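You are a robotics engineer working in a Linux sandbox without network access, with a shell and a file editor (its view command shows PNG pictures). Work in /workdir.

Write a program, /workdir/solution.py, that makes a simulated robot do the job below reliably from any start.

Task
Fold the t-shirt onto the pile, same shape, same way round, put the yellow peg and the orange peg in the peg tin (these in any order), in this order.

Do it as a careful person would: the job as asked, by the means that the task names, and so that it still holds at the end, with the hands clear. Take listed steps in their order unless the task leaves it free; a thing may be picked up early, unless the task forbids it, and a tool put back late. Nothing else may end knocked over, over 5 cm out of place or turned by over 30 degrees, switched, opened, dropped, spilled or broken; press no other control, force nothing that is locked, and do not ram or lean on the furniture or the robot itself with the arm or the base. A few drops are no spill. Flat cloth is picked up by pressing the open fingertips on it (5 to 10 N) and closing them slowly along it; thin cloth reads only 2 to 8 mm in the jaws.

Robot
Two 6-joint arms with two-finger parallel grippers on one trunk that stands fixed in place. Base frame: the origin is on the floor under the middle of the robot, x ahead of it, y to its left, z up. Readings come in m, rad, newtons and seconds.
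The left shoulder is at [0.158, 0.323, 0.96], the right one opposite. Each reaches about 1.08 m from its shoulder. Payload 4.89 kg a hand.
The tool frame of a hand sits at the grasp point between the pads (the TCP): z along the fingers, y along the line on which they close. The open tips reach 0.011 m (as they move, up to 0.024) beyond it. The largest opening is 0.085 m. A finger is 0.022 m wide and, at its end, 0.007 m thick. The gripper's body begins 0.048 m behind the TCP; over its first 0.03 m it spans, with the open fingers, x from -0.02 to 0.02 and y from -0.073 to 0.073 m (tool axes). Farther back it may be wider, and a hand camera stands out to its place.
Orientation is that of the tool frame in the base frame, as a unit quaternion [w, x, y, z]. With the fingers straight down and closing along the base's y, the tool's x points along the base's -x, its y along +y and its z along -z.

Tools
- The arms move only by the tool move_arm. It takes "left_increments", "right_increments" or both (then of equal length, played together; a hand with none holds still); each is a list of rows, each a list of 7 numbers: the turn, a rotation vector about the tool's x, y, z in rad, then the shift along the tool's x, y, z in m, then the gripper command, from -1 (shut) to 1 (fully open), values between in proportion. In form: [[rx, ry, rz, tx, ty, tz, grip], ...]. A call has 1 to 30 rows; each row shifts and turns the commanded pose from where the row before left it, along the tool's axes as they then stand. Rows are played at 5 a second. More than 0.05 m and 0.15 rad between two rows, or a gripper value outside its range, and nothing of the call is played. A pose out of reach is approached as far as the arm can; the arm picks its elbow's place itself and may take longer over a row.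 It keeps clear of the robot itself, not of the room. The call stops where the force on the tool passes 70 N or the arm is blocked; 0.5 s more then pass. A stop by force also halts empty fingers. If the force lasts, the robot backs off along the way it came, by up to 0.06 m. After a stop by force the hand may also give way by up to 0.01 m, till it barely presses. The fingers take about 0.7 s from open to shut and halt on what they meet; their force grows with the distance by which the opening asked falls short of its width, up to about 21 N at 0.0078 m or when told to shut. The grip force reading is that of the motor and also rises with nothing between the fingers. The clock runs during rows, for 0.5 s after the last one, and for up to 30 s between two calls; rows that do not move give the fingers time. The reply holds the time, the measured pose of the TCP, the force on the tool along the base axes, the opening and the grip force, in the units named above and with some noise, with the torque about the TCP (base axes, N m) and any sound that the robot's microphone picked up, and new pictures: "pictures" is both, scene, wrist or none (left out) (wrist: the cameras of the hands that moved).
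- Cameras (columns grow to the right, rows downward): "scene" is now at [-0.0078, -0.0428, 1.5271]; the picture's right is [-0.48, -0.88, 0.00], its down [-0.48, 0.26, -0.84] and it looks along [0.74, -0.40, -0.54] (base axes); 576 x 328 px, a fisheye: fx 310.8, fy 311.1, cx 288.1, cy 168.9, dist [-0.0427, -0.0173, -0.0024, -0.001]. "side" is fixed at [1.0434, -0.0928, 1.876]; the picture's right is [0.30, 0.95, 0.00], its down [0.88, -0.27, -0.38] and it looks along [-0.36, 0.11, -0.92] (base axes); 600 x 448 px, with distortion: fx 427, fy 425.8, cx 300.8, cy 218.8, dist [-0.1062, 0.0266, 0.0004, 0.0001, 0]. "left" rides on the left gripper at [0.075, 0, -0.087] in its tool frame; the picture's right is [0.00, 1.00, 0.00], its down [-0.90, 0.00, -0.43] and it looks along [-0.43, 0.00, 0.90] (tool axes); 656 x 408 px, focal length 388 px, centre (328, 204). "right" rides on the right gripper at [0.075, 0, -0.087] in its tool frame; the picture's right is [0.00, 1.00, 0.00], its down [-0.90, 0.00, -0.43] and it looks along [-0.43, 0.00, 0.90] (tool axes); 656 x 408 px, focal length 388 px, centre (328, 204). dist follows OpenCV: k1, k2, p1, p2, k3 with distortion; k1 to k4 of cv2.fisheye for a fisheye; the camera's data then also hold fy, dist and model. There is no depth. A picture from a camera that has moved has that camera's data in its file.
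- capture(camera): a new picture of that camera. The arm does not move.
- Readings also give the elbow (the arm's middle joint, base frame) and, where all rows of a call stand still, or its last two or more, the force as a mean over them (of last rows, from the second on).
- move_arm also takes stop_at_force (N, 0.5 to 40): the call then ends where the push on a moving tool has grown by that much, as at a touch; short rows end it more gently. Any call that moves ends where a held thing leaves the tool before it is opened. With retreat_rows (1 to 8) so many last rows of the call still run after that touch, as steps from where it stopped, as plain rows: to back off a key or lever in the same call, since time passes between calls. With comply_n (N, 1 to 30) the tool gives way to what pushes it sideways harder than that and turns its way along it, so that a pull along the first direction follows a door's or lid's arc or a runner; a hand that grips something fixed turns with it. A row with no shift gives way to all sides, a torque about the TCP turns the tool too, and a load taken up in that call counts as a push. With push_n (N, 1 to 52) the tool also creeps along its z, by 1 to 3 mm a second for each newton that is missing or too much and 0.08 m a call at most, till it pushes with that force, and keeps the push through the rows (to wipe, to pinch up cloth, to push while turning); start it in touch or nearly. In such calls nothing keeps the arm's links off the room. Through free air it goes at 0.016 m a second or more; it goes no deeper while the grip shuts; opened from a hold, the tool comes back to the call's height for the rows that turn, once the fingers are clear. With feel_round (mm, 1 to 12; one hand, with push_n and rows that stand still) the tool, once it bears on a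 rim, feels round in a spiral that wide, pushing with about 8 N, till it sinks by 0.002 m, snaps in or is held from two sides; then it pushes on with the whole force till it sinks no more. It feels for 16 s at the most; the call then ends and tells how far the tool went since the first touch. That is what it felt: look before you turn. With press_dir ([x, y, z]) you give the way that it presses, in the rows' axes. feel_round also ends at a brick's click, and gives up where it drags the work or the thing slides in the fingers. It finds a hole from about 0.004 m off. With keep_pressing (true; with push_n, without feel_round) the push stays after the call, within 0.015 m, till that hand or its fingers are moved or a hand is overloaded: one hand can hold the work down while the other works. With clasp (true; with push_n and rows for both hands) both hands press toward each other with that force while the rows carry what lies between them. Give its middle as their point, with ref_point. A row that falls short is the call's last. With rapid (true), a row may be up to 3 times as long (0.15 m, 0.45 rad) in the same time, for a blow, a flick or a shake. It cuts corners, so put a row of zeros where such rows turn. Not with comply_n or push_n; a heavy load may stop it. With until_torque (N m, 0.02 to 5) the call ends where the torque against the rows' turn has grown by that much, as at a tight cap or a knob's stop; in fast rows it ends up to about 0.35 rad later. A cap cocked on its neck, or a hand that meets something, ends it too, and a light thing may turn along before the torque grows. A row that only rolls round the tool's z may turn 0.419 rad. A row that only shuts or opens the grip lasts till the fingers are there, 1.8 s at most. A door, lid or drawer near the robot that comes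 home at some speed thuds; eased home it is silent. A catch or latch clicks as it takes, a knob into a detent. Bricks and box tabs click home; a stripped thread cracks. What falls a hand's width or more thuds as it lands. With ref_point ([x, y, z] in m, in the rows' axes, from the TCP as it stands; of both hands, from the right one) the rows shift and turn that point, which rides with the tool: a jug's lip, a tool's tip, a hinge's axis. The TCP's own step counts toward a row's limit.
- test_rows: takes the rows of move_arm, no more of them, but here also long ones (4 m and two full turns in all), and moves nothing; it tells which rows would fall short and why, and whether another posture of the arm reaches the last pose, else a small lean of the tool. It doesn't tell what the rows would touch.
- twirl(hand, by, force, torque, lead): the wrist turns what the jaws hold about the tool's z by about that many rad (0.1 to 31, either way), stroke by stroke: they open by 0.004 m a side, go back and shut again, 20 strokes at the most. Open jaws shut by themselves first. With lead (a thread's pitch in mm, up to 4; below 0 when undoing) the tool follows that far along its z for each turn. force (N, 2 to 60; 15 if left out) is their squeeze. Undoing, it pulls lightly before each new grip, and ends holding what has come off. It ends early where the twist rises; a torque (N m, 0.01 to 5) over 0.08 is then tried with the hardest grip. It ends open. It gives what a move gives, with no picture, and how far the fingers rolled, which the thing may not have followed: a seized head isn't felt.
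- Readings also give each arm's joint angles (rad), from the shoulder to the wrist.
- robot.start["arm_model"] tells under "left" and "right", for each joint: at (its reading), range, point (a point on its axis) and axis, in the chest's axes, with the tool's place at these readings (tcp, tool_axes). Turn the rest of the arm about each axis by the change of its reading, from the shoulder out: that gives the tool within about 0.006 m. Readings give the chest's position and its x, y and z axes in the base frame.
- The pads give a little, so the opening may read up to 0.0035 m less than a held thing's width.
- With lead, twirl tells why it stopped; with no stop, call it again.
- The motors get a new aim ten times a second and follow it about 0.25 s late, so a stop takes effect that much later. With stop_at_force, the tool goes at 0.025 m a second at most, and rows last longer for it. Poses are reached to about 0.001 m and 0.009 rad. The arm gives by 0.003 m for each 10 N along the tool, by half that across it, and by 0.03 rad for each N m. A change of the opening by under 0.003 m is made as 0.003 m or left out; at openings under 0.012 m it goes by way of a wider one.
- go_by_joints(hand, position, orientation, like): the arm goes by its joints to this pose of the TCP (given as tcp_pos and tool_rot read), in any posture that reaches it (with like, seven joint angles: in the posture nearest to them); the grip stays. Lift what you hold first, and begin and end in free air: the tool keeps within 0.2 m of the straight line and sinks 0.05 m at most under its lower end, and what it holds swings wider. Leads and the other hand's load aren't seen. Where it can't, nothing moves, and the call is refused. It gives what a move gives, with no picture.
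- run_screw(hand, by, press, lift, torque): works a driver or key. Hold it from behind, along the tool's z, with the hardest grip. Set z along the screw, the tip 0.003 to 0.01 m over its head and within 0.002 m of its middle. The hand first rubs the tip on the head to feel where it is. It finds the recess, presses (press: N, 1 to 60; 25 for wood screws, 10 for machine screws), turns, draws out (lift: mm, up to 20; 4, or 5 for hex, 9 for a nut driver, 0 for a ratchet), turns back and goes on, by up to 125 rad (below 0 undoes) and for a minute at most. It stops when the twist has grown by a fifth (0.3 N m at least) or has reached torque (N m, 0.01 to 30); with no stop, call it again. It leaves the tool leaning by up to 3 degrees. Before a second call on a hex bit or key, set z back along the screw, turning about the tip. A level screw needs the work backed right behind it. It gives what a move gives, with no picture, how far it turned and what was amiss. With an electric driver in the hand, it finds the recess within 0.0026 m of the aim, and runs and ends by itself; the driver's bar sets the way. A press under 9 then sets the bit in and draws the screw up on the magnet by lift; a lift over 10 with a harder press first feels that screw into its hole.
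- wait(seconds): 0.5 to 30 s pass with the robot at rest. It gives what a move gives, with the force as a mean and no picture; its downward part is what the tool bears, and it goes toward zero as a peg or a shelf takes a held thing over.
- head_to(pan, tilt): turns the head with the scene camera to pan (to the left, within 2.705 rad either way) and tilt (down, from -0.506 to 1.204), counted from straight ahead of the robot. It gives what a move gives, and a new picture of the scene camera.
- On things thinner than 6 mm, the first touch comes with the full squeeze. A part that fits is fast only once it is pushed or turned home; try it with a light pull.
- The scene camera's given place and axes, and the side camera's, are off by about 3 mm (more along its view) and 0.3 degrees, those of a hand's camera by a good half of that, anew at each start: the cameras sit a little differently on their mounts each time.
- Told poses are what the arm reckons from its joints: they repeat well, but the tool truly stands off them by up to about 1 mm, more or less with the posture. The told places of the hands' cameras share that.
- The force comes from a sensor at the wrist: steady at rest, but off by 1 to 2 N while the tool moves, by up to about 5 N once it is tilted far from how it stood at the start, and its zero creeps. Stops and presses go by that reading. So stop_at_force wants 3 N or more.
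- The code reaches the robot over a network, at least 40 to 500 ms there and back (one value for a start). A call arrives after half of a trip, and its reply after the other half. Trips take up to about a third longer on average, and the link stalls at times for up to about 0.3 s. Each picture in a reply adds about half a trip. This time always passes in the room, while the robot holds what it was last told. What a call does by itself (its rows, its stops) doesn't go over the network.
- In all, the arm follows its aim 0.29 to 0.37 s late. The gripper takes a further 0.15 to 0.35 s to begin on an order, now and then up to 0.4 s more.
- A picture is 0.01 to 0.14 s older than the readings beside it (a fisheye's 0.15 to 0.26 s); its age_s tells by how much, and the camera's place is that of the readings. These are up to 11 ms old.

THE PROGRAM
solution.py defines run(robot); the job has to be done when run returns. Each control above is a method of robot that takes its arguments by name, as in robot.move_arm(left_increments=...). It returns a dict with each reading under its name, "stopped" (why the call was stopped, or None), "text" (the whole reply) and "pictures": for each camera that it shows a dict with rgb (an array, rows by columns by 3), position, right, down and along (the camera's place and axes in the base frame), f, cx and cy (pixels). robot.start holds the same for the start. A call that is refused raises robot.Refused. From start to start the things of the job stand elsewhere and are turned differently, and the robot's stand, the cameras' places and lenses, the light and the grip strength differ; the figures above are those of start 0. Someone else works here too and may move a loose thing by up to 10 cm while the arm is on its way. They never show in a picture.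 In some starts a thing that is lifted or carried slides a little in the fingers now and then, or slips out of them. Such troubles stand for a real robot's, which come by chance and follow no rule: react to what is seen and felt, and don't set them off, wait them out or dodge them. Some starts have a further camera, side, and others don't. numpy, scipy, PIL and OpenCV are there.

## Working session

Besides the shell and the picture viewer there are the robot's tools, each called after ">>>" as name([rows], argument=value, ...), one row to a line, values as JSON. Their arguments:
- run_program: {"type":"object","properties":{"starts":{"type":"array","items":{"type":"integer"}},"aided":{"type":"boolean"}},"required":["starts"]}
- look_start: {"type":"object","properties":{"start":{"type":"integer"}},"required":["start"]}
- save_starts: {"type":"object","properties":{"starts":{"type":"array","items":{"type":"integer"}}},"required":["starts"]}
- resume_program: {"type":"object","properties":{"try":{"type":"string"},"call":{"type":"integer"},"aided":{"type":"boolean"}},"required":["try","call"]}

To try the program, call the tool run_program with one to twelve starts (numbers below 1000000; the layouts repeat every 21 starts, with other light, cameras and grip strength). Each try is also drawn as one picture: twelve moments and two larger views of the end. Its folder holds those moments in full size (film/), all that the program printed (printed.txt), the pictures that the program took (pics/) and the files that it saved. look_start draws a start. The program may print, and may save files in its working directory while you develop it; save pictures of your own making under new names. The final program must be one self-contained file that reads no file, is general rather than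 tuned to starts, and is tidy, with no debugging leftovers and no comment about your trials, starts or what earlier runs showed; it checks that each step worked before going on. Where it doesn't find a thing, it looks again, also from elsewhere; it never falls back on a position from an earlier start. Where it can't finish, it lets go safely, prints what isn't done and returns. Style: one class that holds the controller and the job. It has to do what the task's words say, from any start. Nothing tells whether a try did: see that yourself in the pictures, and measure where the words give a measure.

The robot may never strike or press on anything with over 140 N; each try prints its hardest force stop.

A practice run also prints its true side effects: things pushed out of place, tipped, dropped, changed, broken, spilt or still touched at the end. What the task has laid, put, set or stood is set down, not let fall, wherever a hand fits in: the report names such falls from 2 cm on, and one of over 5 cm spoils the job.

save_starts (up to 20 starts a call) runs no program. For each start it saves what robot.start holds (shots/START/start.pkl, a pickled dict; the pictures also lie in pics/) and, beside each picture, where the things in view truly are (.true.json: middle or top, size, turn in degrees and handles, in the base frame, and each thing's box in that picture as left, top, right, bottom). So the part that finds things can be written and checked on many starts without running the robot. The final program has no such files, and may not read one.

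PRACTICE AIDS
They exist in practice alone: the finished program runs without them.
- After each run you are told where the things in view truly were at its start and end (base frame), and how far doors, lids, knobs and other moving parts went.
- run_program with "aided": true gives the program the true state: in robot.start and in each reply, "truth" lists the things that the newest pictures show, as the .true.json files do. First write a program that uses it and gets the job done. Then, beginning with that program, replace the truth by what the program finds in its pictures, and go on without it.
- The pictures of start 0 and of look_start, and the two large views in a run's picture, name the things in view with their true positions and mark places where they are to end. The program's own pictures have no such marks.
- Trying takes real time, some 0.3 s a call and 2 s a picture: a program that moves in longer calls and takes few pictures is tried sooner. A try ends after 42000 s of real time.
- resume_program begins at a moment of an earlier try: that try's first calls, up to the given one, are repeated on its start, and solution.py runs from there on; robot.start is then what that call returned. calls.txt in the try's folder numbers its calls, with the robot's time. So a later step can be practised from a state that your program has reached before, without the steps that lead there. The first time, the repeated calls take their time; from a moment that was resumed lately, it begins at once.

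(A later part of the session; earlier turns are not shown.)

>>> run_program(starts=[10,31,3,24,12,14], aided=true)

```text
start 10: the program ran to its end; ended at 72 s after 22 calls; force stops 0; side effects: none; picture: runs/006_start10/film.png
truly, at the start (base frame, m): sky blue t-shirt middle [0.789, -0.157, 0.766], its own corners (two of the hem, then the upper outer ends) [[0.807, -0.162, 0.741], [0.768, -0.107, 0.741], [0.743, -0.073, 0.745], [0.861, -0.224, 0.741]], the middle of its top edge [0.778, -0.042, 0.741], 24% lying open; yellow peg middle [0.849, 0.513, 0.748], turned 48.0 degrees; peg tin top [0.76, 0.382, 0.744], turned -78.0 degrees; orange peg middle [0.893, 0.292, 0.748], turned 161.0 degrees; peg tin middle [0.76, 0.382, 0.76], turned -78.0 degrees
truly, at the end (base frame, m): sky blue t-shirt middle [0.855, -0.204, 0.761], its own corners (two of the hem, then the upper outer ends) [[0.813, -0.19, 0.811], [0.796, -0.186, 0.801], [0.908, -0.131, 0.741], [0.782, -0.214, 0.741]], the middle of its top edge [0.979, -0.192, 0.766], 22% lying open; yellow peg middle [0.849, 0.513, 0.748], turned 48.0 degrees; peg tin top [0.76, 0.382, 0.744], turned -78.0 degrees; orange peg middle [0.893, 0.292, 0.748], turned 161.0 degrees; folded red t-shirt middle [0.832, -0.44, 0.771], turned -73.0 degrees; peg tin middle [0.76, 0.382, 0.76], turned -78.0 degrees; folded white t-shirt middle [0.835, -0.444, 0.75], turned -76.0 degrees
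_arm pinch D (16 rows R) l: p[ 0.752 -0.075  0.768] F[-1.2  0.5 -0.5] o0.0 g17.3 r: p[ 0.739 -0.216  0.77 ] F[0.4 0.1 5.9] o0.0043 g20.6
     0.791 [[0.655, -0.172, 0.77], [0.774, -0.17, 0.741], [0.956, -0.114, 0.741], [0.836, -0.211, 0.742]] 0.3 [1.026, -0.171, 0.768]
[57.5 | 3081] move_arm fold D (22 rows R) l: p[0.58 0.3  0.97] F[ 1.  -0.2  0.1] o0.0851 g0.0 r: p[ 0.741 -0.059  1.052] F[ 0.3  0.3 -0.6] o0.0848 g0.0
     0.813 [[0.792, -0.184, 0.8], [0.779, -0.182, 0.784], [0.912, -0.131, 0.741], [0.776, -0.211, 0.741]] 0.22 [0.977, -0.195, 0.767]
corners [[ 0.992 -0.164]
 [ 0.763 -0.115]
 [ 0.761 -0.282]
 [ 0.947 -0.245]]
packet length 0.213763598009281
[62.3 | 3266] move_arm pinch E (15 rows R) l: p[0.58 0.3  0.97] F[ 1.2 -0.5  0.4] o0.0851 g0.0 r: p[ 0.801 -0.202  0.767] F[-1.9  0.2  7.6] o0.0488 g6.9
     0.793 [[0.798, -0.198, 0.776], [0.795, -0.195, 0.778], [0.904, -0.131, 0.741], [0.783, -0.215, 0.74]] 0.21 [0.974, -0.192, 0.766]
   ! stopped in row 5 (right hand): the held thing left the tool; the commanded pose is now the measured one
[64.0 | 3365] move_arm carry (23 rows R) l: p[0.58 0.3  0.97] F[ 1.2 -0.4  0.3] o0.0851 g0.0 r: p[ 0.873 -0.209  0.916] F[-0.6  0.2 -0.4] o0.0 g17.7
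     0.826 [[0.815, -0.19, 0.812], [0.799, -0.187, 0.803], [0.908, -0.131, 0.741], [0.782, -0.214, 0.741]] 0.22 [0.979, -0.192, 0.766]
   ! right hand out of reach, approached as far as the arm can: row 12 (row 12: joint 6 at its end (1 is at the shoulder); short by 0.01 m and 0.14 rad)
[67.7 | 3407] move_arm place (30 rows) l: p[0.58 0.3  0.97] F[ 1.1 -0.2  0.5] o0.0851 g0.1 r: p[ 0.901 -0.324  0.975] F[ 0.1  1.  -0.5] o0.0 g16.7
     0.825 [[0.813, -0.19, 0.811], [0.796, -0.186, 0.801], [0.908, -0.131, 0.741], [0.782, -0.214, 0.741]] 0.22 [0.979, -0.192, 0.766]
[69.4 | 3415] move_arm place (4 rows) l: p[0.58 0.3  0.97] F[ 0.9 -0.4  0.5] o0.0851 g0.1 r: p[ 0.889 -0.345  1.026] F[ 0.1  0.9 -0.7] o0.0248 g0.1
     0.825 [[0.813, -0.19, 0.811], [0.796, -0.186, 0.801], [0.908, -0.131, 0.741], [0.782, -0.214, 0.741]] 0.22 [0.979, -0.192, 0.766]
   ! right hand out of reach, approached as far as the arm can: row 1 (row 1: joint 6 at its end (1 is at the shoulder); short by 0.018 m and 0.314 rad)
[71.2 | 3421] move_arm look (9 rows R) l: p[0.58 0.3  0.97] F[ 1.  -0.3  0.7] o0.0851 g0.0 r: p[ 0.887 -0.348  1.026] F[ 0.3  0.5 -0.8] o0.032 g0.1
     0.825 [[0.813, -0.19, 0.811], [0.796, -0.186, 0.801], [0.908, -0.131, 0.741], [0.782, -0.214, 0.741]] 0.22 [0.979, -0.192, 0.766]

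start 31: the program ran to its end; ended at 76 s after 21 calls; force stops 0; side effects: none; picture: runs/006_start31/film.png
truly, at the start (base frame, m): sky blue t-shirt middle [0.789, -0.157, 0.766], its own corners (two of the hem, then the upper outer ends) [[0.807, -0.162, 0.741], [0.768, -0.107, 0.741], [0.743, -0.073, 0.745], [0.861, -0.224, 0.741]], the middle of its top edge [0.778, -0.042, 0.741], 24% lying open; yellow peg middle [0.849, 0.513, 0.748], turned 48.0 degrees; peg tin top [0.76, 0.382, 0.744], turned -78.0 degrees; orange peg middle [0.893, 0.292, 0.748], turned 161.0 degrees; peg tin middle [0.76, 0.382, 0.76], turned -78.0 degrees
truly, at the end (base frame, m): sky blue t-shirt middle [0.837, -0.48, 0.807], its own corners (two of the hem, then the upper outer ends) [[0.889, -0.429, 0.783], [0.748, -0.465, 0.783], [0.866, -0.437, 0.783], [0.753, -0.47, 0.813]], the middle of its top edge [0.905, -0.464, 0.811], 21% lying open; yellow peg middle [0.849, 0.513, 0.748], turned 48.0 degrees; peg tin top [0.76, 0.382, 0.744], turned -78.0 degrees; orange peg middle [0.893, 0.292, 0.748], turned 161.0 degrees; folded red t-shirt middle [0.832, -0.44, 0.771], turned -73.0 degrees; folded white t-shirt middle [0.835, -0.444, 0.75], turned -76.0 degrees; peg tin middle [0.76, 0.382, 0.76], turned -78.0 degrees
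 np.float64(-0.18218430458997056)}
   ? reach left [ 0.951 -0.128  0.083 -0.611  0.443 -0.352  0.085] {'margin': np.float64(-0.00013290875489968546), 'sing': np.float64(0.9885481500252962), 'C': array([0.817, 0.112, 0.983]), 'q6': np.float64(-0.18218430458997056)}
   ? reach left [ 0.951 -0.128  0.083 -0.611  0.443 -0.352  0.085] {'margin': np.float64(-0.00013290875489968546), 'sing': np.float64(0.9885481500252962), 'C': array([0.817, 0.112, 0.983]), 'q6': np.float64(-0.18218430458997056)}
   ? reach left [ 0.951 -0.128  0.083 -0.611  0.443 -0.352  0.085] {'margin': np.float64(-0.00013290875489968546), 'sing': np.float64(0.9885481500252962), 'C': array([0.817, 0.112, 0.983]), 'q6': np.float64(-0.18218430458997056)}
   ? reach left [ 0.951 -0.128  0.083 -0.611  0.443 -0.352  0.085] {'margin': np.float64(-0.00013290875489968546), 'sing': np.float64(0.9885481500252962), 'C': array([0.817, 0.112, 0.983]), 'q6': np.float64(-0.18218430458997056)}
[55.4 | 2844] move_arm fold D (22 rows R) l: p[0.58  0.299 0.968] F[-0.5  0.2  0.4] o0.085 g0.1 r: p[ 0.74  -0.061  1.049] F[-0.4 -0.4 -0.4] o0.085 g0.0
     0.821 [[0.857, -0.229, 0.788], [0.858, -0.217, 0.802], [1.021, -0.174, 0.749], [0.77, -0.189, 0.741]] 0.26 [0.956, -0.281, 0.742]
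corners [[ 1.019 -0.12 ]
 [ 0.753 -0.182]
 [ 0.779 -0.249]
 [ 0.975 -0.28 ]]
packet length 0.19510476581645186
[61.0 | 2970] move_arm pinch E (17 rows R) l: p[0.58  0.299 0.969] F[-0.1 -0.1  0.5] o0.085 g0.1 r: p[ 0.802 -0.239  0.77 ] F[-4.4  0.8 17. ] o0.0156 g13.5
     0.807 [[0.844, -0.238, 0.774], [0.824, -0.244, 0.784], [1.021, -0.174, 0.749], [0.786, -0.212, 0.745]] 0.25 [0.955, -0.281, 0.742]
[67.9 | 3339] move_arm carry (25 rows R) l: p[0.58  0.299 0.968] F[0.1 0.  0.2] o0.085 g0.0 r: p[ 0.869 -0.44   1.064] F[ 0.  -0.2 -0.2] o0.0039 g41.5
     1.069 [[0.876, -0.421, 0.787], [0.844, -0.432, 1.011], [0.862, -0.439, 0.784], [0.889, -0.439, 1.026]] 0.1 [0.883, -0.459, 0.839]
[72.5 | 3563] move_arm place (15 rows) l: p[0.58  0.298 0.968] F[0.  0.  0.4] o0.085 g0.1 r: p[ 0.662 -0.496  0.833] F[ 0.5 -1.1 -1.5] o0.0254 g0.0
     0.861 [[0.889, -0.429, 0.783], [0.748, -0.465, 0.783], [0.866, -0.437, 0.783], [0.753, -0.47, 0.813]] 0.21 [0.905, -0.464, 0.811]
[75.6 | 3579] move_arm look (6 rows R) l: p[0.579 0.299 0.968] F[ 0.5 -0.3  0.6] o0.085 g0.0 r: p[ 0.735 -0.455  1.   ] F[-1.1 -0.4  0.1] o0.085 g0.0
     0.861 [[0.889, -0.429, 0.783], [0.748, -0.465, 0.783], [0.866, -0.437, 0.783], [0.753, -0.47, 0.813]] 0.21 [0.905, -0.464, 0.811]

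start 3: the program ran to its end; ended at 76 s after 22 calls; force stops 0; side effects: none; picture: runs/006_start3/film.png
truly, at the start (base frame, m): sky blue t-shirt middle [0.895, -0.098, 0.766], its own corners (two of the hem, then the upper outer ends) [[0.913, -0.103, 0.741], [0.874, -0.048, 0.741], [0.849, -0.014, 0.745], [0.967, -0.165, 0.741]], the middle of its top edge [0.884, 0.017, 0.741], 24% lying open; yellow peg middle [0.865, 0.452, 0.748], turned 115.0 degrees; peg tin top [0.791, 0.293, 0.744], turned -105.0 degrees; orange peg middle [0.902, 0.266, 0.748], turned -40.0 degrees; peg tin middle [0.791, 0.293, 0.76], turned -105.0 degrees
truly, at the end (base frame, m): sky blue t-shirt middle [0.929, -0.417, 0.803], its own corners (two of the hem, then the upper outer ends) [[0.883, -0.382, 0.783], [0.944, -0.452, 0.79], [1.079, -0.467, 0.761], [1.032, -0.39, 0.794]], the middle of its top edge [1.014, -0.406, 0.811], 26% lying open; yellow peg middle [0.865, 0.452, 0.748], turned 115.0 degrees; peg tin top [0.791, 0.293, 0.744], turned -105.0 degrees; orange peg middle [0.902, 0.266, 0.748], turned -40.0 degrees; folded red t-shirt middle [0.931, -0.415, 0.771], turned -98.0 degrees; peg tin middle [0.791, 0.293, 0.76], turned -105.0 degrees; folded white t-shirt middle [0.929, -0.429, 0.75], turned -100.0 degrees
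776737876 v 0.12292422951192646
right sleeve u 0.11932382708191955 v 0.17115605354649016
[40.5 | 2568] move_arm pinch C (14 rows R) l: p[0.893 0.058 0.768] F[-0.8  0.4  6.6] o0.0047 g12.0 r: p[ 0.841 -0.144  0.766] F[ 0.4 -0.1  3.7] o0.0036 g25.1
     0.79 [[0.728, -0.091, 0.761], [0.74, -0.007, 0.753], [0.918, 0.102, 0.746], [0.868, -0.165, 0.741]] 0.53 [1.047, -0.047, 0.742]
[46.6 | 2798] move_arm sleeves (22 rows R) l: p[0.679 0.32  0.97 ] F[0.4 0.4 0.2] o0.0848 g0.1 r: p[ 0.857 -0.041  1.169] F[-1.   0.6 -1.2] o0.0853 g0.0
     0.789 [[0.698, -0.113, 0.756], [0.738, -0.009, 0.751], [0.88, 0.082, 0.763], [0.856, -0.135, 0.741]] 0.54 [1.037, -0.047, 0.743]
length 0.31930706224573235
[52.0 | 2916] move_arm pinch D (15 rows R) l: p[0.75 0.01 0.77] F[0.4 0.1 8.5] o0.0096 g21.1 r: p[ 0.756 -0.131  0.77 ] F[-1.5 -0.7  8. ] o0.0068 g8.1
     0.789 [[0.737, -0.113, 0.75], [0.751, -0.013, 0.756], [0.881, 0.082, 0.763], [0.856, -0.135, 0.741]] 0.5 [1.037, -0.047, 0.743]
[58.4 | 3172] move_arm fold D (23 rows R) l: p[0.68 0.32 0.97] F[-0.1  0.1  0.3] o0.0853 g0.2 r: p[ 0.74 -0.04  1.05] F[ 0.3 -0.2 -0.3] o0.0853 g0.0
     0.8 [[0.864, -0.105, 0.769], [0.894, -0.012, 0.778], [0.86, 0.11, 0.756], [0.829, -0.149, 0.741]] 0.36 [0.994, -0.05, 0.742]
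corners [[ 0.928 -0.165]
 [ 0.933  0.078]
 [ 0.791  0.072]
 [ 0.814 -0.218]]
packet length 0.1923242773526246
[64.0 | 3336] move_arm pinch E (15 rows R) l: p[0.679 0.32  0.97 ] F[ 0.1  0.1 -0.1] o0.0853 g0.0 r: p[ 0.844 -0.071  0.77 ] F[ 2.7  1.  11.6] o0.0083 g21.8
     0.8 [[0.868, -0.101, 0.769], [0.896, -0.014, 0.776], [0.859, 0.11, 0.756], [0.829, -0.149, 0.741]] 0.34 [0.997, -0.05, 0.742]
[69.3 | 3558] move_arm carry (22 rows R) l: p[0.68 0.32 0.97] F[-0.2 -0.3  0.1] o0.0853 g0.0 r: p[ 0.983 -0.414  1.063] F[-0.9  0.8 -2. ] o0.0073 g18.0
     1.065 [[0.938, -0.381, 0.988], [0.938, -0.444, 0.906], [1.049, -0.487, 0.818], [1.062, -0.427, 0.875]] 0.15 [1.031, -0.411, 0.875]
[73.5 | 3690] move_arm place (15 rows) l: p[0.68 0.32 0.97] F[0.4 0.3 0.4] o0.0853 g0.0 r: p[ 0.772 -0.399  0.834] F[-2.8  1.3 -3. ] o0.0247 g0.0
     0.845 [[0.883, -0.382, 0.783], [0.944, -0.452, 0.79], [1.079, -0.467, 0.761], [1.032, -0.39, 0.794]] 0.26 [1.014, -0.406, 0.811]
[75.4 | 3708] move_arm look (5 rows R) l: p[0.68 0.32 0.97] F[0.  0.5 0.2] o0.0853 g0.0 r: p[ 0.85  -0.409  1.   ] F[0.  0.2 0.1] o0.0853 g0.0
     0.845 [[0.883, -0.382, 0.783], [0.944, -0.452, 0.79], [1.079, -0.467, 0.761], [1.032, -0.39, 0.794]] 0.26 [1.014, -0.406, 0.811]

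start 24: the program ran to its end; ended at 74 s after 21 calls; force stops 0; side effects: none; picture: runs/006_start24/film.png
truly, at the start (base frame, m): sky blue t-shirt middle [0.895, -0.098, 0.766], its own corners (two of the hem, then the upper outer ends) [[0.913, -0.103, 0.741], [0.874, -0.048, 0.741], [0.849, -0.014, 0.745], [0.967, -0.165, 0.741]], the middle of its top edge [0.884, 0.017, 0.741], 24% lying open; yellow peg middle [0.865, 0.452, 0.748], turned 115.0 degrees; peg tin top [0.791, 0.293, 0.744], turned -105.0 degrees; orange peg middle [0.902, 0.266, 0.748], turned -40.0 degrees; peg tin middle [0.791, 0.293, 0.76], turned -105.0 degrees
truly, at the end (base frame, m): sky blue t-shirt middle [0.903, -0.4, 0.803], its own corners (two of the hem, then the upper outer ends) [[0.789, -0.39, 0.742], [0.946, -0.415, 0.794], [1.013, -0.491, 0.787], [0.901, -0.365, 0.799]], the middle of its top edge [0.957, -0.409, 0.783], 26% lying open; yellow peg middle [0.865, 0.452, 0.748], turned 115.0 degrees; peg tin top [0.791, 0.293, 0.744], turned -105.0 degrees; orange peg middle [0.902, 0.266, 0.748], turned -40.0 degrees; folded red t-shirt middle [0.931, -0.415, 0.771], turned -98.0 degrees; peg tin middle [0.791, 0.293, 0.76], turned -105.0 degrees; folded white t-shirt middle [0.929, -0.429, 0.75], turned -100.0 degrees
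9650634325128098
right sleeve u 0.16728997595414213 v 0.12633552702234654
[39.1 | 2535] move_arm pinch C (14 rows R) l: p[0.963 0.077 0.769] F[-0.5 -0.1  4.5] o0.0032 g39.3 r: p[ 0.944 -0.185  0.765] F[-0.4  0.5  4.5] o0.004 g8.7
     0.779 [[0.731, -0.07, 0.754], [0.74, -0.008, 0.758], [0.98, 0.11, 0.753], [0.965, -0.212, 0.749]] 0.61 [1.101, -0.032, 0.743]
[46.4 | 2723] move_arm sleeves (24 rows R) l: p[0.68  0.32  0.971] F[0.2 0.2 0. ] o0.0852 g0.0 r: p[ 0.857 -0.042  1.169] F[ 1.3 -1.3  2.1] o0.0848 g0.2
     0.784 [[0.731, -0.069, 0.754], [0.742, -0.006, 0.758], [0.957, 0.073, 0.767], [0.958, -0.076, 0.778]] 0.5 [1.102, -0.032, 0.744]
length 0.36554137932660935
[50.5 | 2789] move_arm pinch D (15 rows R) l: p[0.68  0.32  0.971] F[0.3 0.1 0. ] o0.0852 g0.1 r: p[ 0.772 -0.037  0.766] F[-1.  -1.1  6.4] o0.0048 g27.5
     0.792 [[0.757, -0.065, 0.763], [0.761, -0.009, 0.761], [0.957, 0.075, 0.768], [0.958, -0.077, 0.778]] 0.48 [1.102, -0.032, 0.744]
[56.6 | 2942] move_arm fold D (24 rows R) l: p[0.68 0.32 0.97] F[0.4 0.2 0.3] o0.0852 g0.2 r: p[ 0.74  -0.041  1.049] F[ 0.   0.2 -0.4] o0.0848 g0.0
     0.804 [[0.793, -0.014, 0.77], [0.892, -0.012, 0.782], [0.865, 0.126, 0.752], [0.838, -0.072, 0.752]] 0.28 [0.957, -0.042, 0.744]
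corners [[ 0.914 -0.122]
 [ 0.858  0.134]
 [ 0.781  0.109]
 [ 0.773 -0.144]]
packet length 0.1796109926623037
[61.8 | 3113] move_arm pinch E (15 rows R) l: p[0.679 0.32  0.971] F[ 0.2  0.3 -0.2] o0.0852 g0.1 r: p[ 0.819 -0.017  0.77 ] F[-1.   0.5 12.7] o0.0104 g13.5
     0.807 [[0.816, -0.01, 0.79], [0.892, -0.012, 0.779], [0.867, 0.127, 0.752], [0.841, -0.071, 0.751]] 0.26 [0.958, -0.043, 0.745]
[68.0 | 3428] move_arm carry (22 rows R) l: p[0.68  0.32  0.971] F[0.7 0.2 0.2] o0.0852 g0.0 r: p[ 0.983 -0.414  1.062] F[ 1.1 -0.1  0.6] o0.0068 g28.8
     1.082 [[0.978, -0.417, 1.082], [0.951, -0.418, 0.928], [1.05, -0.492, 0.871], [0.986, -0.364, 0.992]] 0.15 [0.94, -0.399, 0.893]
[72.2 | 3604] move_arm place (15 rows) l: p[0.68  0.32  0.971] F[ 0.3 -0.2 -0.1] o0.0852 g0.0 r: p[ 0.771 -0.399  0.833] F[ 2.5 -0.3  5. ] o0.0248 g0.0
     0.85 [[0.774, -0.386, 0.805], [0.946, -0.415, 0.794], [1.013, -0.491, 0.787], [0.902, -0.365, 0.799]] 0.26 [0.957, -0.409, 0.783]
[74.1 | 3644] move_arm look (5 rows R) l: p[0.68 0.32 0.97] F[ 0.  -0.3  0.2] o0.0852 g0.1 r: p[ 0.85 -0.41  1.  ] F[ 0.5  0.1 -0.5] o0.0852 g0.1
     0.85 [[0.789, -0.39, 0.742], [0.946, -0.415, 0.794], [1.013, -0.491, 0.787], [0.901, -0.365, 0.799]] 0.26 [0.957, -0.409, 0.783]

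start 12: the program ran to its end; ended at 69 s after 21 calls; force stops 0; side effects: none; picture: runs/006_start12/film.png
truly, at the start (base frame, m): sky blue t-shirt middle [0.783, -0.139, 0.766], its own corners (two of the hem, then the upper outer ends) [[0.801, -0.146, 0.741], [0.768, -0.088, 0.741], [0.746, -0.052, 0.745], [0.848, -0.214, 0.741]], the middle of its top edge [0.784, -0.024, 0.741], 24% lying open; yellow peg middle [0.731, 0.366, 0.748], turned -41.0 degrees; peg tin top [0.687, 0.21, 0.744], turned -71.0 degrees; orange peg middle [0.869, 0.238, 0.748], turned -43.0 degrees; peg tin middle [0.687, 0.21, 0.76], turned -71.0 degrees
truly, at the end (base frame, m): sky blue t-shirt middle [0.872, -0.386, 0.786], its own corners (two of the hem, then the upper outer ends) [[0.959, -0.354, 0.764], [0.869, -0.279, 0.76], [0.959, -0.277, 0.747], [0.77, -0.341, 0.79]], the middle of its top edge [0.933, -0.454, 0.799], 28% lying open; yellow peg middle [0.731, 0.366, 0.748], turned -41.0 degrees; peg tin top [0.687, 0.21, 0.744], turned -71.0 degrees; orange peg middle [0.869, 0.238, 0.748], turned -43.0 degrees; folded red t-shirt middle [0.829, -0.423, 0.771], turned -103.0 degrees; peg tin middle [0.687, 0.21, 0.76], turned -71.0 degrees; folded white t-shirt middle [0.825, -0.433, 0.75], turned -106.0 degrees
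.772], [0.863, 0.169, 0.765], [0.966, -0.088, 0.741]] 0.44 [0.973, 0.087, 0.759]
length 0.24123225323326894
[47.5 | 2737] move_arm pinch D (16 rows R) l: p[0.756 0.073 0.77 ] F[0.4 2.1 8.1] o0.0062 g7.3 r: p[ 0.81  -0.058  0.767] F[-1.2 -0.7  4.2] o0.0016 g29.6
     0.794 [[0.832, -0.006, 0.754], [0.703, 0.016, 0.771], [0.852, 0.175, 0.763], [0.965, -0.089, 0.742]] 0.43 [0.974, 0.093, 0.761]
[54.1 | 2893] move_arm fold D (23 rows R) l: p[0.58  0.289 0.97 ] F[ 0.7  0.2 -0.1] o0.085 g0.0 r: p[ 0.742 -0.07   1.049] F[ 0.1 -0.2 -0.2] o0.085 g0.1
     0.826 [[0.943, 0.039, 0.785], [0.83, 0.048, 0.774], [0.842, 0.18, 0.741], [0.943, -0.092, 0.741]] 0.23 [0.982, 0.121, 0.751]
corners [[ 0.968  0.153]
 [ 0.853  0.2  ]
 [ 0.805  0.038]
 [ 0.935 -0.1  ]]
packet length 0.16150410850047517
   ? reach right [ 0.907 -0.016 -0.001 -1.18   0.    -0.     0.   ] {'margin': np.float64(-0.013137440374452414), 'sing': np.float64(1.0), 'C': array([ 0.851, -0.173,  1.006]), 'q6': np.float64(1.4815594607294615)}
   ? reach right [ 0.907 -0.016 -0.001 -1.18   0.    -0.     0.   ] {'margin': np.float64(-0.013137440374452414), 'sing': np.float64(1.0), 'C': array([ 0.851, -0.173,  1.006]), 'q6': np.float64(1.4815594607294615)}
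   ! right hand out of reach, approached as far as the arm can: row 10 (row 10: joint 3 at its end (1 is at the shoulder); short by 0.007 m and 0.0 rad)
[57.1 | 2962] move_arm pinch E (14 rows R) l: p[0.58  0.289 0.97 ] F[1.  0.2 0. ] o0.085 g0.0 r: p[ 0.898 -0.021  0.767] F[2.1 0.2 9.6] o0.0164 g1.3
     0.826 [[0.94, 0.034, 0.784], [0.829, 0.048, 0.774], [0.843, 0.18, 0.742], [0.932, -0.096, 0.741]] 0.22 [0.983, 0.117, 0.752]
[62.9 | 3196] move_arm carry (21 rows R) l: p[0.58 0.29 0.97] F[-0.6  0.1  0.3] o0.085 g0.1 r: p[ 0.887 -0.44   1.059] F[-0.2  0.3 -1.1] o0.0035 g6.4
     1.046 [[0.956, -0.355, 0.785], [0.869, -0.28, 0.761], [0.959, -0.277, 0.747], [0.954, -0.418, 1.005]] 0.19 [0.929, -0.448, 0.837]
[66.7 | 3367] move_arm place (15 rows) l: p[0.58  0.289 0.97 ] F[ 0.5 -0.5  0.5] o0.085 g0.0 r: p[ 0.672 -0.403  0.831] F[-0.7 -0.4 -2.1] o0.0254 g0.1
     0.841 [[0.959, -0.354, 0.764], [0.869, -0.279, 0.76], [0.959, -0.277, 0.747], [0.77, -0.341, 0.79]] 0.28 [0.933, -0.454, 0.799]
[68.6 | 3374] move_arm look (5 rows R) l: p[0.58  0.289 0.97 ] F[0.8 0.  0.1] o0.085 g0.0 r: p[ 0.751 -0.43   0.997] F[ 0.5 -0.2  0. ] o0.085 g0.0
     0.841 [[0.959, -0.354, 0.764], [0.869, -0.279, 0.76], [0.959, -0.277, 0.747], [0.77, -0.341, 0.79]] 0.28 [0.933, -0.454, 0.799]

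start 14: the program ran to its end; ended at 50 s after 24 calls; force stops 0; side effects: none; picture: runs/006_start14/film.png
truly, at the start (base frame, m): sky blue t-shirt middle [0.793, -0.143, 0.766], its own corners (two of the hem, then the upper outer ends) [[0.808, -0.155, 0.741], [0.796, -0.089, 0.741], [0.787, -0.048, 0.745], [0.83, -0.234, 0.741]], the middle of its top edge [0.832, -0.035, 0.741], 24% lying open; yellow peg middle [0.696, 0.407, 0.748], turned 144.0 degrees; peg tin top [0.817, 0.15, 0.744], turned 33.0 degrees; orange peg middle [0.875, 0.329, 0.748], turned 111.0 degrees; peg tin middle [0.817, 0.15, 0.76], turned 33.0 degrees
truly, at the end (base frame, m): sky blue t-shirt middle [0.793, -0.143, 0.766], its own corners (two of the hem, then the upper outer ends) [[0.808, -0.155, 0.741], [0.796, -0.089, 0.741], [0.787, -0.048, 0.745], [0.83, -0.234, 0.741]], the middle of its top edge [0.832, -0.035, 0.741], 24% lying open; yellow peg middle [0.696, 0.407, 0.748], turned 144.0 degrees; peg tin top [0.816, 0.149, 0.744], turned 33.0 degrees; orange peg middle [0.875, 0.329, 0.748], turned 111.0 degrees; peg tin middle [0.816, 0.149, 0.76], turned 33.0 degrees; folded red t-shirt middle [0.802, -0.423, 0.771], turned -65.0 degrees; folded white t-shirt middle [0.805, -0.433, 0.75], turned -68.0 degrees
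.2   1.06 ] F[-0.2  0.   0. ] o0.0504 g0.1 r: p[ 0.7   -0.3    1.061] F[0.  0.2 0.2] o0.0504 g0.0
     0.813 [[0.808, -0.155, 0.741], [0.796, -0.089, 0.741], [0.787, -0.048, 0.745], [0.83, -0.234, 0.741]] 0.24 [0.832, -0.035, 0.741]
[33.8 | 116] move_arm far (6 rows) l: p[0.699 0.2   1.06 ] F[0.3 0.  0.1] o0.0504 g0.1 r: p[ 0.962 -0.299  1.059] F[-2.4  0.7 -0.4] o0.0504 g0.1
     0.813 [[0.808, -0.155, 0.741], [0.796, -0.089, 0.741], [0.787, -0.048, 0.745], [0.83, -0.234, 0.741]] 0.24 [0.832, -0.035, 0.741]
[35.5 | 121] move_arm far down (5 rows) l: p[0.699 0.2   1.06 ] F[ 0.   0.2 -0.2] o0.0504 g0.0 r: p[ 0.987 -0.299  0.86 ] F[-0.8 -0.5  0.6] o0.0504 g0.1
     0.813 [[0.808, -0.155, 0.741], [0.796, -0.089, 0.741], [0.787, -0.048, 0.745], [0.83, -0.234, 0.741]] 0.24 [0.832, -0.035, 0.741]
[38.4 | 131] move_arm back (10 rows) l: p[0.699 0.2   1.06 ] F[ 0.4  0.2 -0.6] o0.0504 g0.1 r: p[ 0.6  -0.3   1.06] F[0.2 0.5 0.1] o0.0504 g0.0
     0.813 [[0.808, -0.155, 0.741], [0.796, -0.089, 0.741], [0.787, -0.048, 0.745], [0.83, -0.234, 0.741]] 0.24 [0.832, -0.035, 0.741]
[40.4 | 138] move_arm over tin (5 rows) l: p[0.793 0.186 0.862] F[-0.6  0.  -0.3] o0.04 g0.0 r: p[ 0.6  -0.3   1.06] F[ 0.6 -0.5  0. ] o0.0504 g0.1
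     0.813 [[0.808, -0.155, 0.741], [0.796, -0.089, 0.741], [0.787, -0.048, 0.745], [0.83, -0.234, 0.741]] 0.24 [0.832, -0.035, 0.741]
[42.4 | 147] move_arm tin grip (3 rows) l: p[0.793 0.186 0.779] F[0.2 0.3 0. ] o0.0028 g22.9 r: p[ 0.6  -0.3   1.06] F[ 0.  -0.4  0.1] o0.0504 g0.0
     0.813 [[0.808, -0.155, 0.741], [0.796, -0.089, 0.741], [0.787, -0.048, 0.745], [0.83, -0.234, 0.741]] 0.24 [0.832, -0.035, 0.741]
[44.6 | 161] move_arm tin carry (7 rows) l: p[0.694 0.266 0.794] F[ 0.2 -0.1 -0.7] o0.0028 g23.6 r: p[ 0.6  -0.3   1.06] F[-0.2 -0.3  0.1] o0.0504 g0.1
     0.813 [[0.808, -0.155, 0.741], [0.796, -0.089, 0.741], [0.787, -0.048, 0.745], [0.83, -0.234, 0.741]] 0.24 [0.832, -0.035, 0.741]
[46.4 | 169] move_arm tin down (5 rows) l: p[0.693 0.266 0.912] F[ 0.3  0.2 -0.4] o0.04 g0.1 r: p[ 0.6  -0.3   1.06] F[ 0.1 -0.5  0.6] o0.0504 g0.0
     0.813 [[0.808, -0.155, 0.741], [0.796, -0.089, 0.741], [0.787, -0.048, 0.745], [0.83, -0.234, 0.741]] 0.24 [0.832, -0.035, 0.741]
[49.8 | 182] move_arm tin back (13 rows) l: p[0.792 0.186 0.912] F[ 0.2 -0.1 -0.6] o0.04 g0.0 r: p[ 0.6  -0.3   1.06] F[-0.1 -0.2 -0.2] o0.0504 g0.0
     0.813 [[0.808, -0.155, 0.741], [0.796, -0.089, 0.741], [0.787, -0.048, 0.745], [0.83, -0.234, 0.741]] 0.24 [0.832, -0.035, 0.741]
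```

```bash
cd /workdir; ls runs/006_start10/pics runs/006_start3/pics; for s in 10 3; do echo == $s; grep -v '^   ?' runs/006_start$s/printed.txt | cut -c1-200; done; grep '^\[' runs/006_start14/printed.txt | cut -c1-60
```

```text
runs/006_start10/pics:
000_left.json
000_left.png
000_right.json
000_right.png
000_scene.json
000_scene.png
000_side.json
000_side.png
001_scene.json
001_scene.png
002_scene.json
002_scene.png
003_left.json
003_left.png
003_right.json
003_right.png
005_left.json
005_left.png
005_right.json
005_right.png
005_scene.json
005_scene.png
006_scene.json
006_scene.png
007_side.json
007_side.png
008_left.json
008_left.png
008_right.json
008_right.png
009_side.json
009_side.png
010_left.json
010_left.png
010_right.json
010_right.png
012_left.json
012_left.png
012_right.json
012_right.png
014_side.json
014_side.png
015_left.json
015_left.png
015_right.json
015_right.png
017_left.json
017_left.png
017_right.json
017_right.png
019_side.json
019_side.png
020_right.json
020_right.png
021_right.json
021_right.png
022_right.json
022_right.png
022_scene.json
022_scene.png
023_side.json
023_side.png
025_scene.json
025_scene.png
026_left.json
026_left.png
026_right.json
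026_right.png
027_side.json
027_side.png

runs/006_start3/pics:
000_left.json
000_left.png
000_right.json
000_right.png
000_scene.json
000_scene.png
000_side.json
000_side.png
001_scene.json
001_scene.png
002_scene.json
002_scene.png
003_left.json
003_left.png
003_right.json
003_right.png
007_left.json
007_left.png
007_right.json
007_right.png
007_scene.json
007_scene.png
008_scene.json
008_scene.png
009_side.json
009_side.png
010_left.json
010_left.png
010_right.json
010_right.png
011_side.json
011_side.png
012_left.json
012_left.png
012_right.json
012_right.png
014_left.json
014_left.png
014_right.json
014_right.png
016_side.json
016_side.png
017_left.json
017_left.png
017_right.json
017_right.png
019_left.json
019_left.png
019_right.json
019_right.png
021_side.json
021_side.png
022_right.json
022_right.png
023_right.json
023_right.png
025_right.json
025_right.png
025_scene.json
025_scene.png
026_side.json
026_side.png
027_scene.json
027_scene.png
028_left.json
028_left.png
028_right.json
028_right.png
029_side.json
029_side.png
== 10
{'edge': 0.6, 'yc': -0.06, 'pile': (0.815, -0.455, 15), 'dz': 0.0, 'swing': 0, 'one': 0}
[1.3 | 5] head_to  l: p[0.519 0.42  1.094] F[0.1 0.1 0. ] o0.0851 g0.1 r: p[ 0.552 -0.089  1.067] F[ 0.2 -0.1  0.2] o0.0851 g0.0
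     0.813 [[0.807, -0.162, 0.741], [0.768, -0.107, 0.741], [0.743, -0.073, 0.745], [0.861, -0.224, 0.741]] 0.24 [0.778, -0.042, 0.741]
[13.2 | 1039] move_arm pinch A (24 rows R) l: p[0.835 0.084 1.199] F[-1.3 -5.3 -2.1] o0.0043 g21.3 r: p[ 0.834 -0.202  1.199] F[ 0.1  6.4 -0.6] o0.0063 g9.3
     1.223 [[0.804, -0.185, 0.915], [0.818, 0.002, 0.864], [0.832, 0.072, 1.034], [0.832, -0.2, 1.163]] 0.13 [0.84, 0.05, 1.167]
[18.6 | 1523] move_arm lay A (22 rows R) l: p[0.58 0.3  0.97] F[ 0.4 -0.6  0.3] o0.0851 g0.0 r: p[ 0.68  -0.059  1.15 ] F[-0.2 -0.1  0.1] o0.0851 g0.0
     0.778 [[0.8, -0.199, 0.742], [0.864, 0.038, 0.756], [0.674, 0.06, 0.764], [0.61, -0.196, 0.586]] 0.48 [0.573, 0.032, 0.589]
   ! stopped in row 29 (left hand): the held thing left the tool; the commanded pose is now the measured one
[25.1 | 1941] move_arm pinch B (29 rows R) l: p[0.834 0.086 1.244] F[ 0.4 -1.3 -1. ] o0.0 g6.0 r: p[ 0.834 -0.206  1.244] F[ 0.5  1.7 -1.3] o0.0033 g8.2
     1.248 [[0.869, -0.193, 1.23], [0.83, -0.217, 0.989], [0.837, -0.255, 0.777], [0.793, -0.316, 0.911]] 0.13 [0.919, -0.261, 0.81]
[29.8 | 2110] move_arm lay B (18 rows) l: p[0.64  0.085 0.782] F[-0.7 -0.1 -0.4] o0.0 g5.6 r: p[ 0.641 -0.205  0.781] F[ 0.2  0.6 -0.2] o0.0033 g7.1
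     0.781 [[0.654, -0.184, 0.757], [0.762, -0.164, 0.742], [0.993, -0.1, 0.741], [0.854, -0.214, 0.741]] 0.36 [1.058, -0.161, 0.771]
[34.2 | 2261] move_arm corners in (14 rows R) l: p[0.581 0.3   0.97 ] F[ 0.5 -0.1 -0.2] o0.0848 g0.1 r: p[ 0.759 -0.06   1.17 ] F[ 0.1  0.3 -0.1] o0.0851 g0.1
     0.792 [[0.642, -0.096, 0.746], [0.761, -0.163, 0.742], [0.993, -0.1, 0.741], [0.851, -0.214, 0.741]] 0.35 [1.057, -0.166, 0.768]
left sleeve u 0.014960915834291117 v 0.08019049848543022
right sleeve u 0.07486118028382537 v 0.183695761708002
   ! left hand out of reach, approached as far as the arm can: row 10 (row 10: the arm would meet the other arm; short by 0.004 m and 0.0 rad)
[38.4 | 2423] move_arm pinch C (15 rows R) l: p[ 0.94  -0.116  0.771] F[ 4.7 10.7  8.9] o0.0224 g0.3 r: p[ 0.83  -0.169  0.771] F[ -4.2 -10.   14.6] o0.0208 g4.2
     0.782 [[0.645, -0.113, 0.758], [0.762, -0.16, 0.742], [0.993, -0.099, 0.741], [0.852, -0.202, 0.741]] 0.33 [1.054, -0.164, 0.77]
[45.7 | 2746] move_arm sleeves (24 rows R) l: p[0.559 0.276 0.971] F[ 0.7 -0.4  0.1] o0.0851 g0.0 r: p[ 0.767 -0.045  1.159] F[ 0.6  0.1 -0.1] o0.0851 g0.0
     0.794 [[0.653, -0.115, 0.762], [0.768, -0.169, 0.741], [0.956, -0.114, 0.741], [0.833, -0.21, 0.742]] 0.32 [1.024, -0.171, 0.769]
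length 0.3148384506377835
[51.2 | 2842] move_arm pinch D (16 rows R) l: p[ 0.752 -0.075  0.768] F[-1.2  0.5 -0.5] o0.0 g17.3 r: p[ 0.739 -0.216  0.77 ] F[0.4 0.1 5.9] o0.0043 g20.6
     0.791 [[0.655, -0.172, 0.77], [0.774, -0.17, 0.741], [0.956, -0.114, 0.741], [0.836, -0.211, 0.742]] 0.3 [1.026, -0.171, 0.768]
[57.5 | 3081] move_arm fold D (22 rows R) l: p[0.58 0.3  0.97] F[ 1.  -0.2  0.1] o0.0851 g0.0 r: p[ 0.741 -0.059  1.052] F[ 0.3  0.3 -0.6] o0.0848 g0.0
     0.813 [[0.792, -0.184, 0.8], [0.779, -0.182, 0.784], [0.912, -0.131, 0.741], [0.776, -0.211, 0.741]] 0.22 [0.977, -0.195, 0.767]
corners [[ 0.992 -0.164]
 [ 0.763 -0.115]
 [ 0.761 -0.282]
 [ 0.947 -0.245]]
packet length 0.213763598009281
[62.3 | 3266] move_arm pinch E (15 rows R) l: p[0.58 0.3  0.97] F[ 1.2 -0.5  0.4] o0.0851 g0.0 r: p[ 0.801 -0.202  0.767] F[-1.9  0.2  7.6] o0.0488 g6.9
     0.793 [[0.798, -0.198, 0.776], [0.795, -0.195, 0.778], [0.904, -0.131, 0.741], [0.783, -0.215, 0.74]] 0.21 [0.974, -0.192, 0.766]
   ! stopped in row 5 (right hand): the held thing left the tool; the commanded pose is now the measured one
[64.0 | 3365] move_arm carry (23 rows R) l: p[0.58 0.3  0.97] F[ 1.2 -0.4  0.3] o0.0851 g0.0 r: p[ 0.873 -0.209  0.916] F[-0.6  0.2 -0.4] o0.0 g17.7
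     0.826 [[0.815, -0.19, 0.812], [0.799, -0.187, 0.803], [0.908, -0.131, 0.741], [0.782, -0.214, 0.741]] 0.22 [0.979, -0.192, 0.766]
   ! right hand out of reach, approached as far as the arm can: row 12 (row 12: joint 6 at its end (1 is at the shoulder); short by 0.01 m and 0.14 rad)
[67.7 | 3407] move_arm place (30 rows) l: p[0.58 0.3  0.97] F[ 1.1 -0.2  0.5] o0.0851 g0.1 r: p[ 0.901 -0.324  0.975] F[ 0.1  1.  -0.5] o0.0 g16.7
     0.825 [[0.813, -0.19, 0.811], [0.796, -0.186, 0.801], [0.908, -0.131, 0.741], [0.782, -0.214, 0.741]] 0.22 [0.979, -0.192, 0.766]
[69.4 | 3415] move_arm place (4 rows) l: p[0.58 0.3  0.97] F[ 0.9 -0.4  0.5] o0.0851 g0.1 r: p[ 0.889 -0.345  1.026] F[ 0.1  0.9 -0.7] o0.0248 g0.1
     0.825 [[0.813, -0.19, 0.811], [0.796, -0.186, 0.801], [0.908, -0.131, 0.741], [0.782, -0.214, 0.741]] 0.22 [0.979, -0.192, 0.766]
   ! right hand out of reach, approached as far as the arm can: row 1 (row 1: joint 6 at its end (1 is at the shoulder); short by 0.018 m and 0.314 rad)
[71.2 | 3421] move_arm look (9 rows R) l: p[0.58 0.3  0.97] F[ 1.  -0.3  0.7] o0.0851 g0.0 r: p[ 0.887 -0.348  1.026] F[ 0.3  0.5 -0.8] o0.032 g0.1
     0.825 [[0.813, -0.19, 0.811], [0.796, -0.186, 0.801], [0.908, -0.131, 0.741], [0.782, -0.214, 0.741]] 0.22 [0.979, -0.192, 0.766]
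== 3
{'edge': 0.7, 'yc': -0.04, 'pile': (0.93, -0.41, -4), 'dz': 0.05, 'swing': 1, 'one': 0}
[1.4 | 5] head_to  l: p[0.524 0.359 1.104] F[-0.1 -0.2  0. ] o0.0853 g0.0 r: p[ 0.539 -0.153  1.103] F[ 0.1  0.3 -0.1] o0.0853 g0.2
     0.813 [[0.913, -0.103, 0.741], [0.874, -0.048, 0.741], [0.849, -0.014, 0.745], [0.967, -0.165, 0.741]] 0.24 [0.884, 0.017, 0.741]
[13.4 | 1107] move_arm pinch A (24 rows R) l: p[0.932 0.102 1.174] F[ 0.8 -6.   1.2] o0.0044 g25.3 r: p[ 0.931 -0.182  1.223] F[-0.9  3.6 -3.5] o0.0065 g11.4
     1.23 [[0.895, -0.208, 0.94], [0.902, 0.019, 0.845], [0.921, 0.089, 1.012], [0.939, -0.181, 1.187]] 0.12 [0.936, 0.066, 1.146]
[19.2 | 1563] move_arm lay A (22 rows R) l: p[0.68 0.32 0.97] F[0.2 0.1 0.1] o0.0853 g0.1 r: p[ 0.779 -0.04   1.151] F[-0.4  0.1 -1.3] o0.0853 g0.0
     0.816 [[0.855, -0.201, 0.741], [0.967, 0.025, 0.742], [0.785, 0.12, 0.756], [0.726, -0.152, 0.744]] 0.51 [0.718, 0.071, 0.764]
[26.2 | 1934] move_arm pinch B (30 rows R) l: p[0.782 0.103 1.245] F[ -1.4 -10.2   1.3] o0.0052 g15.3 r: p[ 0.783 -0.182  1.246] F[-1.7  8.7 -4.2] o0.0039 g25.1
     1.258 [[0.817, -0.169, 1.232], [0.807, 0.093, 1.224], [0.783, 0.133, 0.922], [0.793, -0.19, 0.932]] 0.14 [0.818, -0.037, 0.864]
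[27.2 | 2011] move_arm pinch B (1 rows R) l: p[0.782 0.103 1.245] F[ -1.5 -10.2   1.2] o0.0052 g14.8 r: p[ 0.783 -0.182  1.246] F[-2.1  9.1 -4.3] o0.0039 g24.9
     1.258 [[0.817, -0.169, 1.232], [0.807, 0.093, 1.224], [0.804, 0.113, 0.919], [0.79, -0.192, 0.933]] 0.13 [0.807, -0.043, 0.863]
[31.2 | 2151] move_arm lay B (14 rows R) l: p[0.74  0.102 0.785] F[ 1.9 -9.7  1.5] o0.0052 g15.4 r: p[ 0.741 -0.182  0.784] F[ 0.2  7.9 -1.2] o0.0039 g24.8
     0.784 [[0.752, -0.158, 0.758], [0.751, 0.086, 0.758], [0.928, 0.107, 0.741], [0.874, -0.192, 0.741]] 0.57 [1.048, -0.046, 0.742]
[35.3 | 2360] move_arm corners in (14 rows R) l: p[0.679 0.32  0.97 ] F[-0.2  0.3 -0.1] o0.0848 g0.1 r: p[ 0.856 -0.041  1.17 ] F[-0.4 -0.2 -1.7] o0.0853 g0.0
     0.79 [[0.733, -0.074, 0.751], [0.74, -0.007, 0.753], [0.928, 0.107, 0.741], [0.874, -0.192, 0.741]] 0.54 [1.048, -0.046, 0.742]
left sleeve u 0.12066065776737876 v 0.12292422951192646
right sleeve u 0.11932382708191955 v 0.17115605354649016
[40.5 | 2568] move_arm pinch C (14 rows R) l: p[0.893 0.058 0.768] F[-0.8  0.4  6.6] o0.0047 g12.0 r: p[ 0.841 -0.144  0.766] F[ 0.4 -0.1  3.7] o0.0036 g25.1
     0.79 [[0.728, -0.091, 0.761], [0.74, -0.007, 0.753], [0.918, 0.102, 0.746], [0.868, -0.165, 0.741]] 0.53 [1.047, -0.047, 0.742]
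[46.6 | 2798] move_arm sleeves (22 rows R) l: p[0.679 0.32  0.97 ] F[0.4 0.4 0.2] o0.0848 g0.1 r: p[ 0.857 -0.041  1.169] F[-1.   0.6 -1.2] o0.0853 g0.0
     0.789 [[0.698, -0.113, 0.756], [0.738, -0.009, 0.751], [0.88, 0.082, 0.763], [0.856, -0.135, 0.741]] 0.54 [1.037, -0.047, 0.743]
length 0.31930706224573235
[52.0 | 2916] move_arm pinch D (15 rows R) l: p[0.75 0.01 0.77] F[0.4 0.1 8.5] o0.0096 g21.1 r: p[ 0.756 -0.131  0.77 ] F[-1.5 -0.7  8. ] o0.0068 g8.1
     0.789 [[0.737, -0.113, 0.75], [0.751, -0.013, 0.756], [0.881, 0.082, 0.763], [0.856, -0.135, 0.741]] 0.5 [1.037, -0.047, 0.743]
[58.4 | 3172] move_arm fold D (23 rows R) l: p[0.68 0.32 0.97] F[-0.1  0.1  0.3] o0.0853 g0.2 r: p[ 0.74 -0.04  1.05] F[ 0.3 -0.2 -0.3] o0.0853 g0.0
     0.8 [[0.864, -0.105, 0.769], [0.894, -0.012, 0.778], [0.86, 0.11, 0.756], [0.829, -0.149, 0.741]] 0.36 [0.994, -0.05, 0.742]
corners [[ 0.928 -0.165]
 [ 0.933  0.078]
 [ 0.791  0.072]
 [ 0.814 -0.218]]
packet length 0.1923242773526246
[64.0 | 3336] move_arm pinch E (15 rows R) l: p[0.679 0.32  0.97 ] F[ 0.1  0.1 -0.1] o0.0853 g0.0 r: p[ 0.844 -0.071  0.77 ] F[ 2.7  1.  11.6] o0.0083 g21.8
     0.8 [[0.868, -0.101, 0.769], [0.896, -0.014, 0.776], [0.859, 0.11, 0.756], [0.829, -0.149, 0.741]] 0.34 [0.997, -0.05, 0.742]
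[69.3 | 3558] move_arm carry (22 rows R) l: p[0.68 0.32 0.97] F[-0.2 -0.3  0.1] o0.0853 g0.0 r: p[ 0.983 -0.414  1.063] F[-0.9  0.8 -2. ] o0.0073 g18.0
     1.065 [[0.938, -0.381, 0.988], [0.938, -0.444, 0.906], [1.049, -0.487, 0.818], [1.062, -0.427, 0.875]] 0.15 [1.031, -0.411, 0.875]
[73.5 | 3690] move_arm place (15 rows) l: p[0.68 0.32 0.97] F[0.4 0.3 0.4] o0.0853 g0.0 r: p[ 0.772 -0.399  0.834] F[-2.8  1.3 -3. ] o0.0247 g0.0
     0.845 [[0.883, -0.382, 0.783], [0.944, -0.452, 0.79], [1.079, -0.467, 0.761], [1.032, -0.39, 0.794]] 0.26 [1.014, -0.406, 0.811]
[75.4 | 3708] move_arm look (5 rows R) l: p[0.68 0.32 0.97] F[0.  0.5 0.2] o0.0853 g0.0 r: p[ 0.85  -0.409  1.   ] F[0.  0.2 0.1] o0.0853 g0.0
     0.845 [[0.883, -0.382, 0.783], [0.944, -0.452, 0.79], [1.079, -0.467, 0.761], [1.032, -0.39, 0.794]] 0.26 [1.014, -0.406, 0.811]
[1.7 | 5] move_arm go (5 rows) l: p[0.5  0.3  1.06] F[ 0.2  
[3.5 | 9] move_arm still (5 rows) l: p[0.5  0.3  1.06] F[ 0.
[5.8 | 15] move_arm close only (5 rows) l: p[0.5  0.3  1.06]
[7.6 | 22] move_arm open w/ shift (5 rows) l: p[0.5  0.3  1.
[9.1 | 26] move_arm close w/ tiny shift (4 rows) l: p[0.5  0
[11.8 | 35] move_arm updown (10 rows) l: p[0.5  0.3  1.06] F
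[13.8 | 43] move_arm updown rapid (6 rows R) l: p[0.5  0.3  
[15.7 | 49] move_arm roll rapid (6 rows R) l: p[0.5  0.3  1.
[17.9 | 56] move_arm tilt rapid (3 rows R) l: p[0.5  0.3  1.
[22.1 | 71] move_arm near (12 rows) l: p[0.599 0.11  1.062] 
[23.0 | 75] move_arm nearer (1 rows) l: p[0.6   0.07  1.062]
[24.8 | 83] move_arm along near (5 rows) l: p[0.799 0.071 1.
[25.7 | 87] move_arm nearest (1 rows) l: p[0.799 0.03  1.061
[28.8 | 98] move_arm vertical (12 rows) l: p[0.699 0.15  1.0
[30.0 | 103] move_arm vertical near (2 rows) l: p[0.7   0.06
[31.9 | 110] move_arm apart (5 rows) l: p[0.699 0.2   1.06 ]
[33.8 | 116] move_arm far (6 rows) l: p[0.699 0.2   1.06 ] F
[35.5 | 121] move_arm far down (5 rows) l: p[0.699 0.2   1.0
[38.4 | 131] move_arm back (10 rows) l: p[0.699 0.2   1.06 ]
[40.4 | 138] move_arm over tin (5 rows) l: p[0.793 0.186 0.8
[42.4 | 147] move_arm tin grip (3 rows) l: p[0.793 0.186 0.7
[44.6 | 161] move_arm tin carry (7 rows) l: p[0.694 0.266 0.
[46.4 | 169] move_arm tin down (5 rows) l: p[0.693 0.266 0.9
[49.8 | 182] move_arm tin back (13 rows) l: p[0.792 0.186 0.
```

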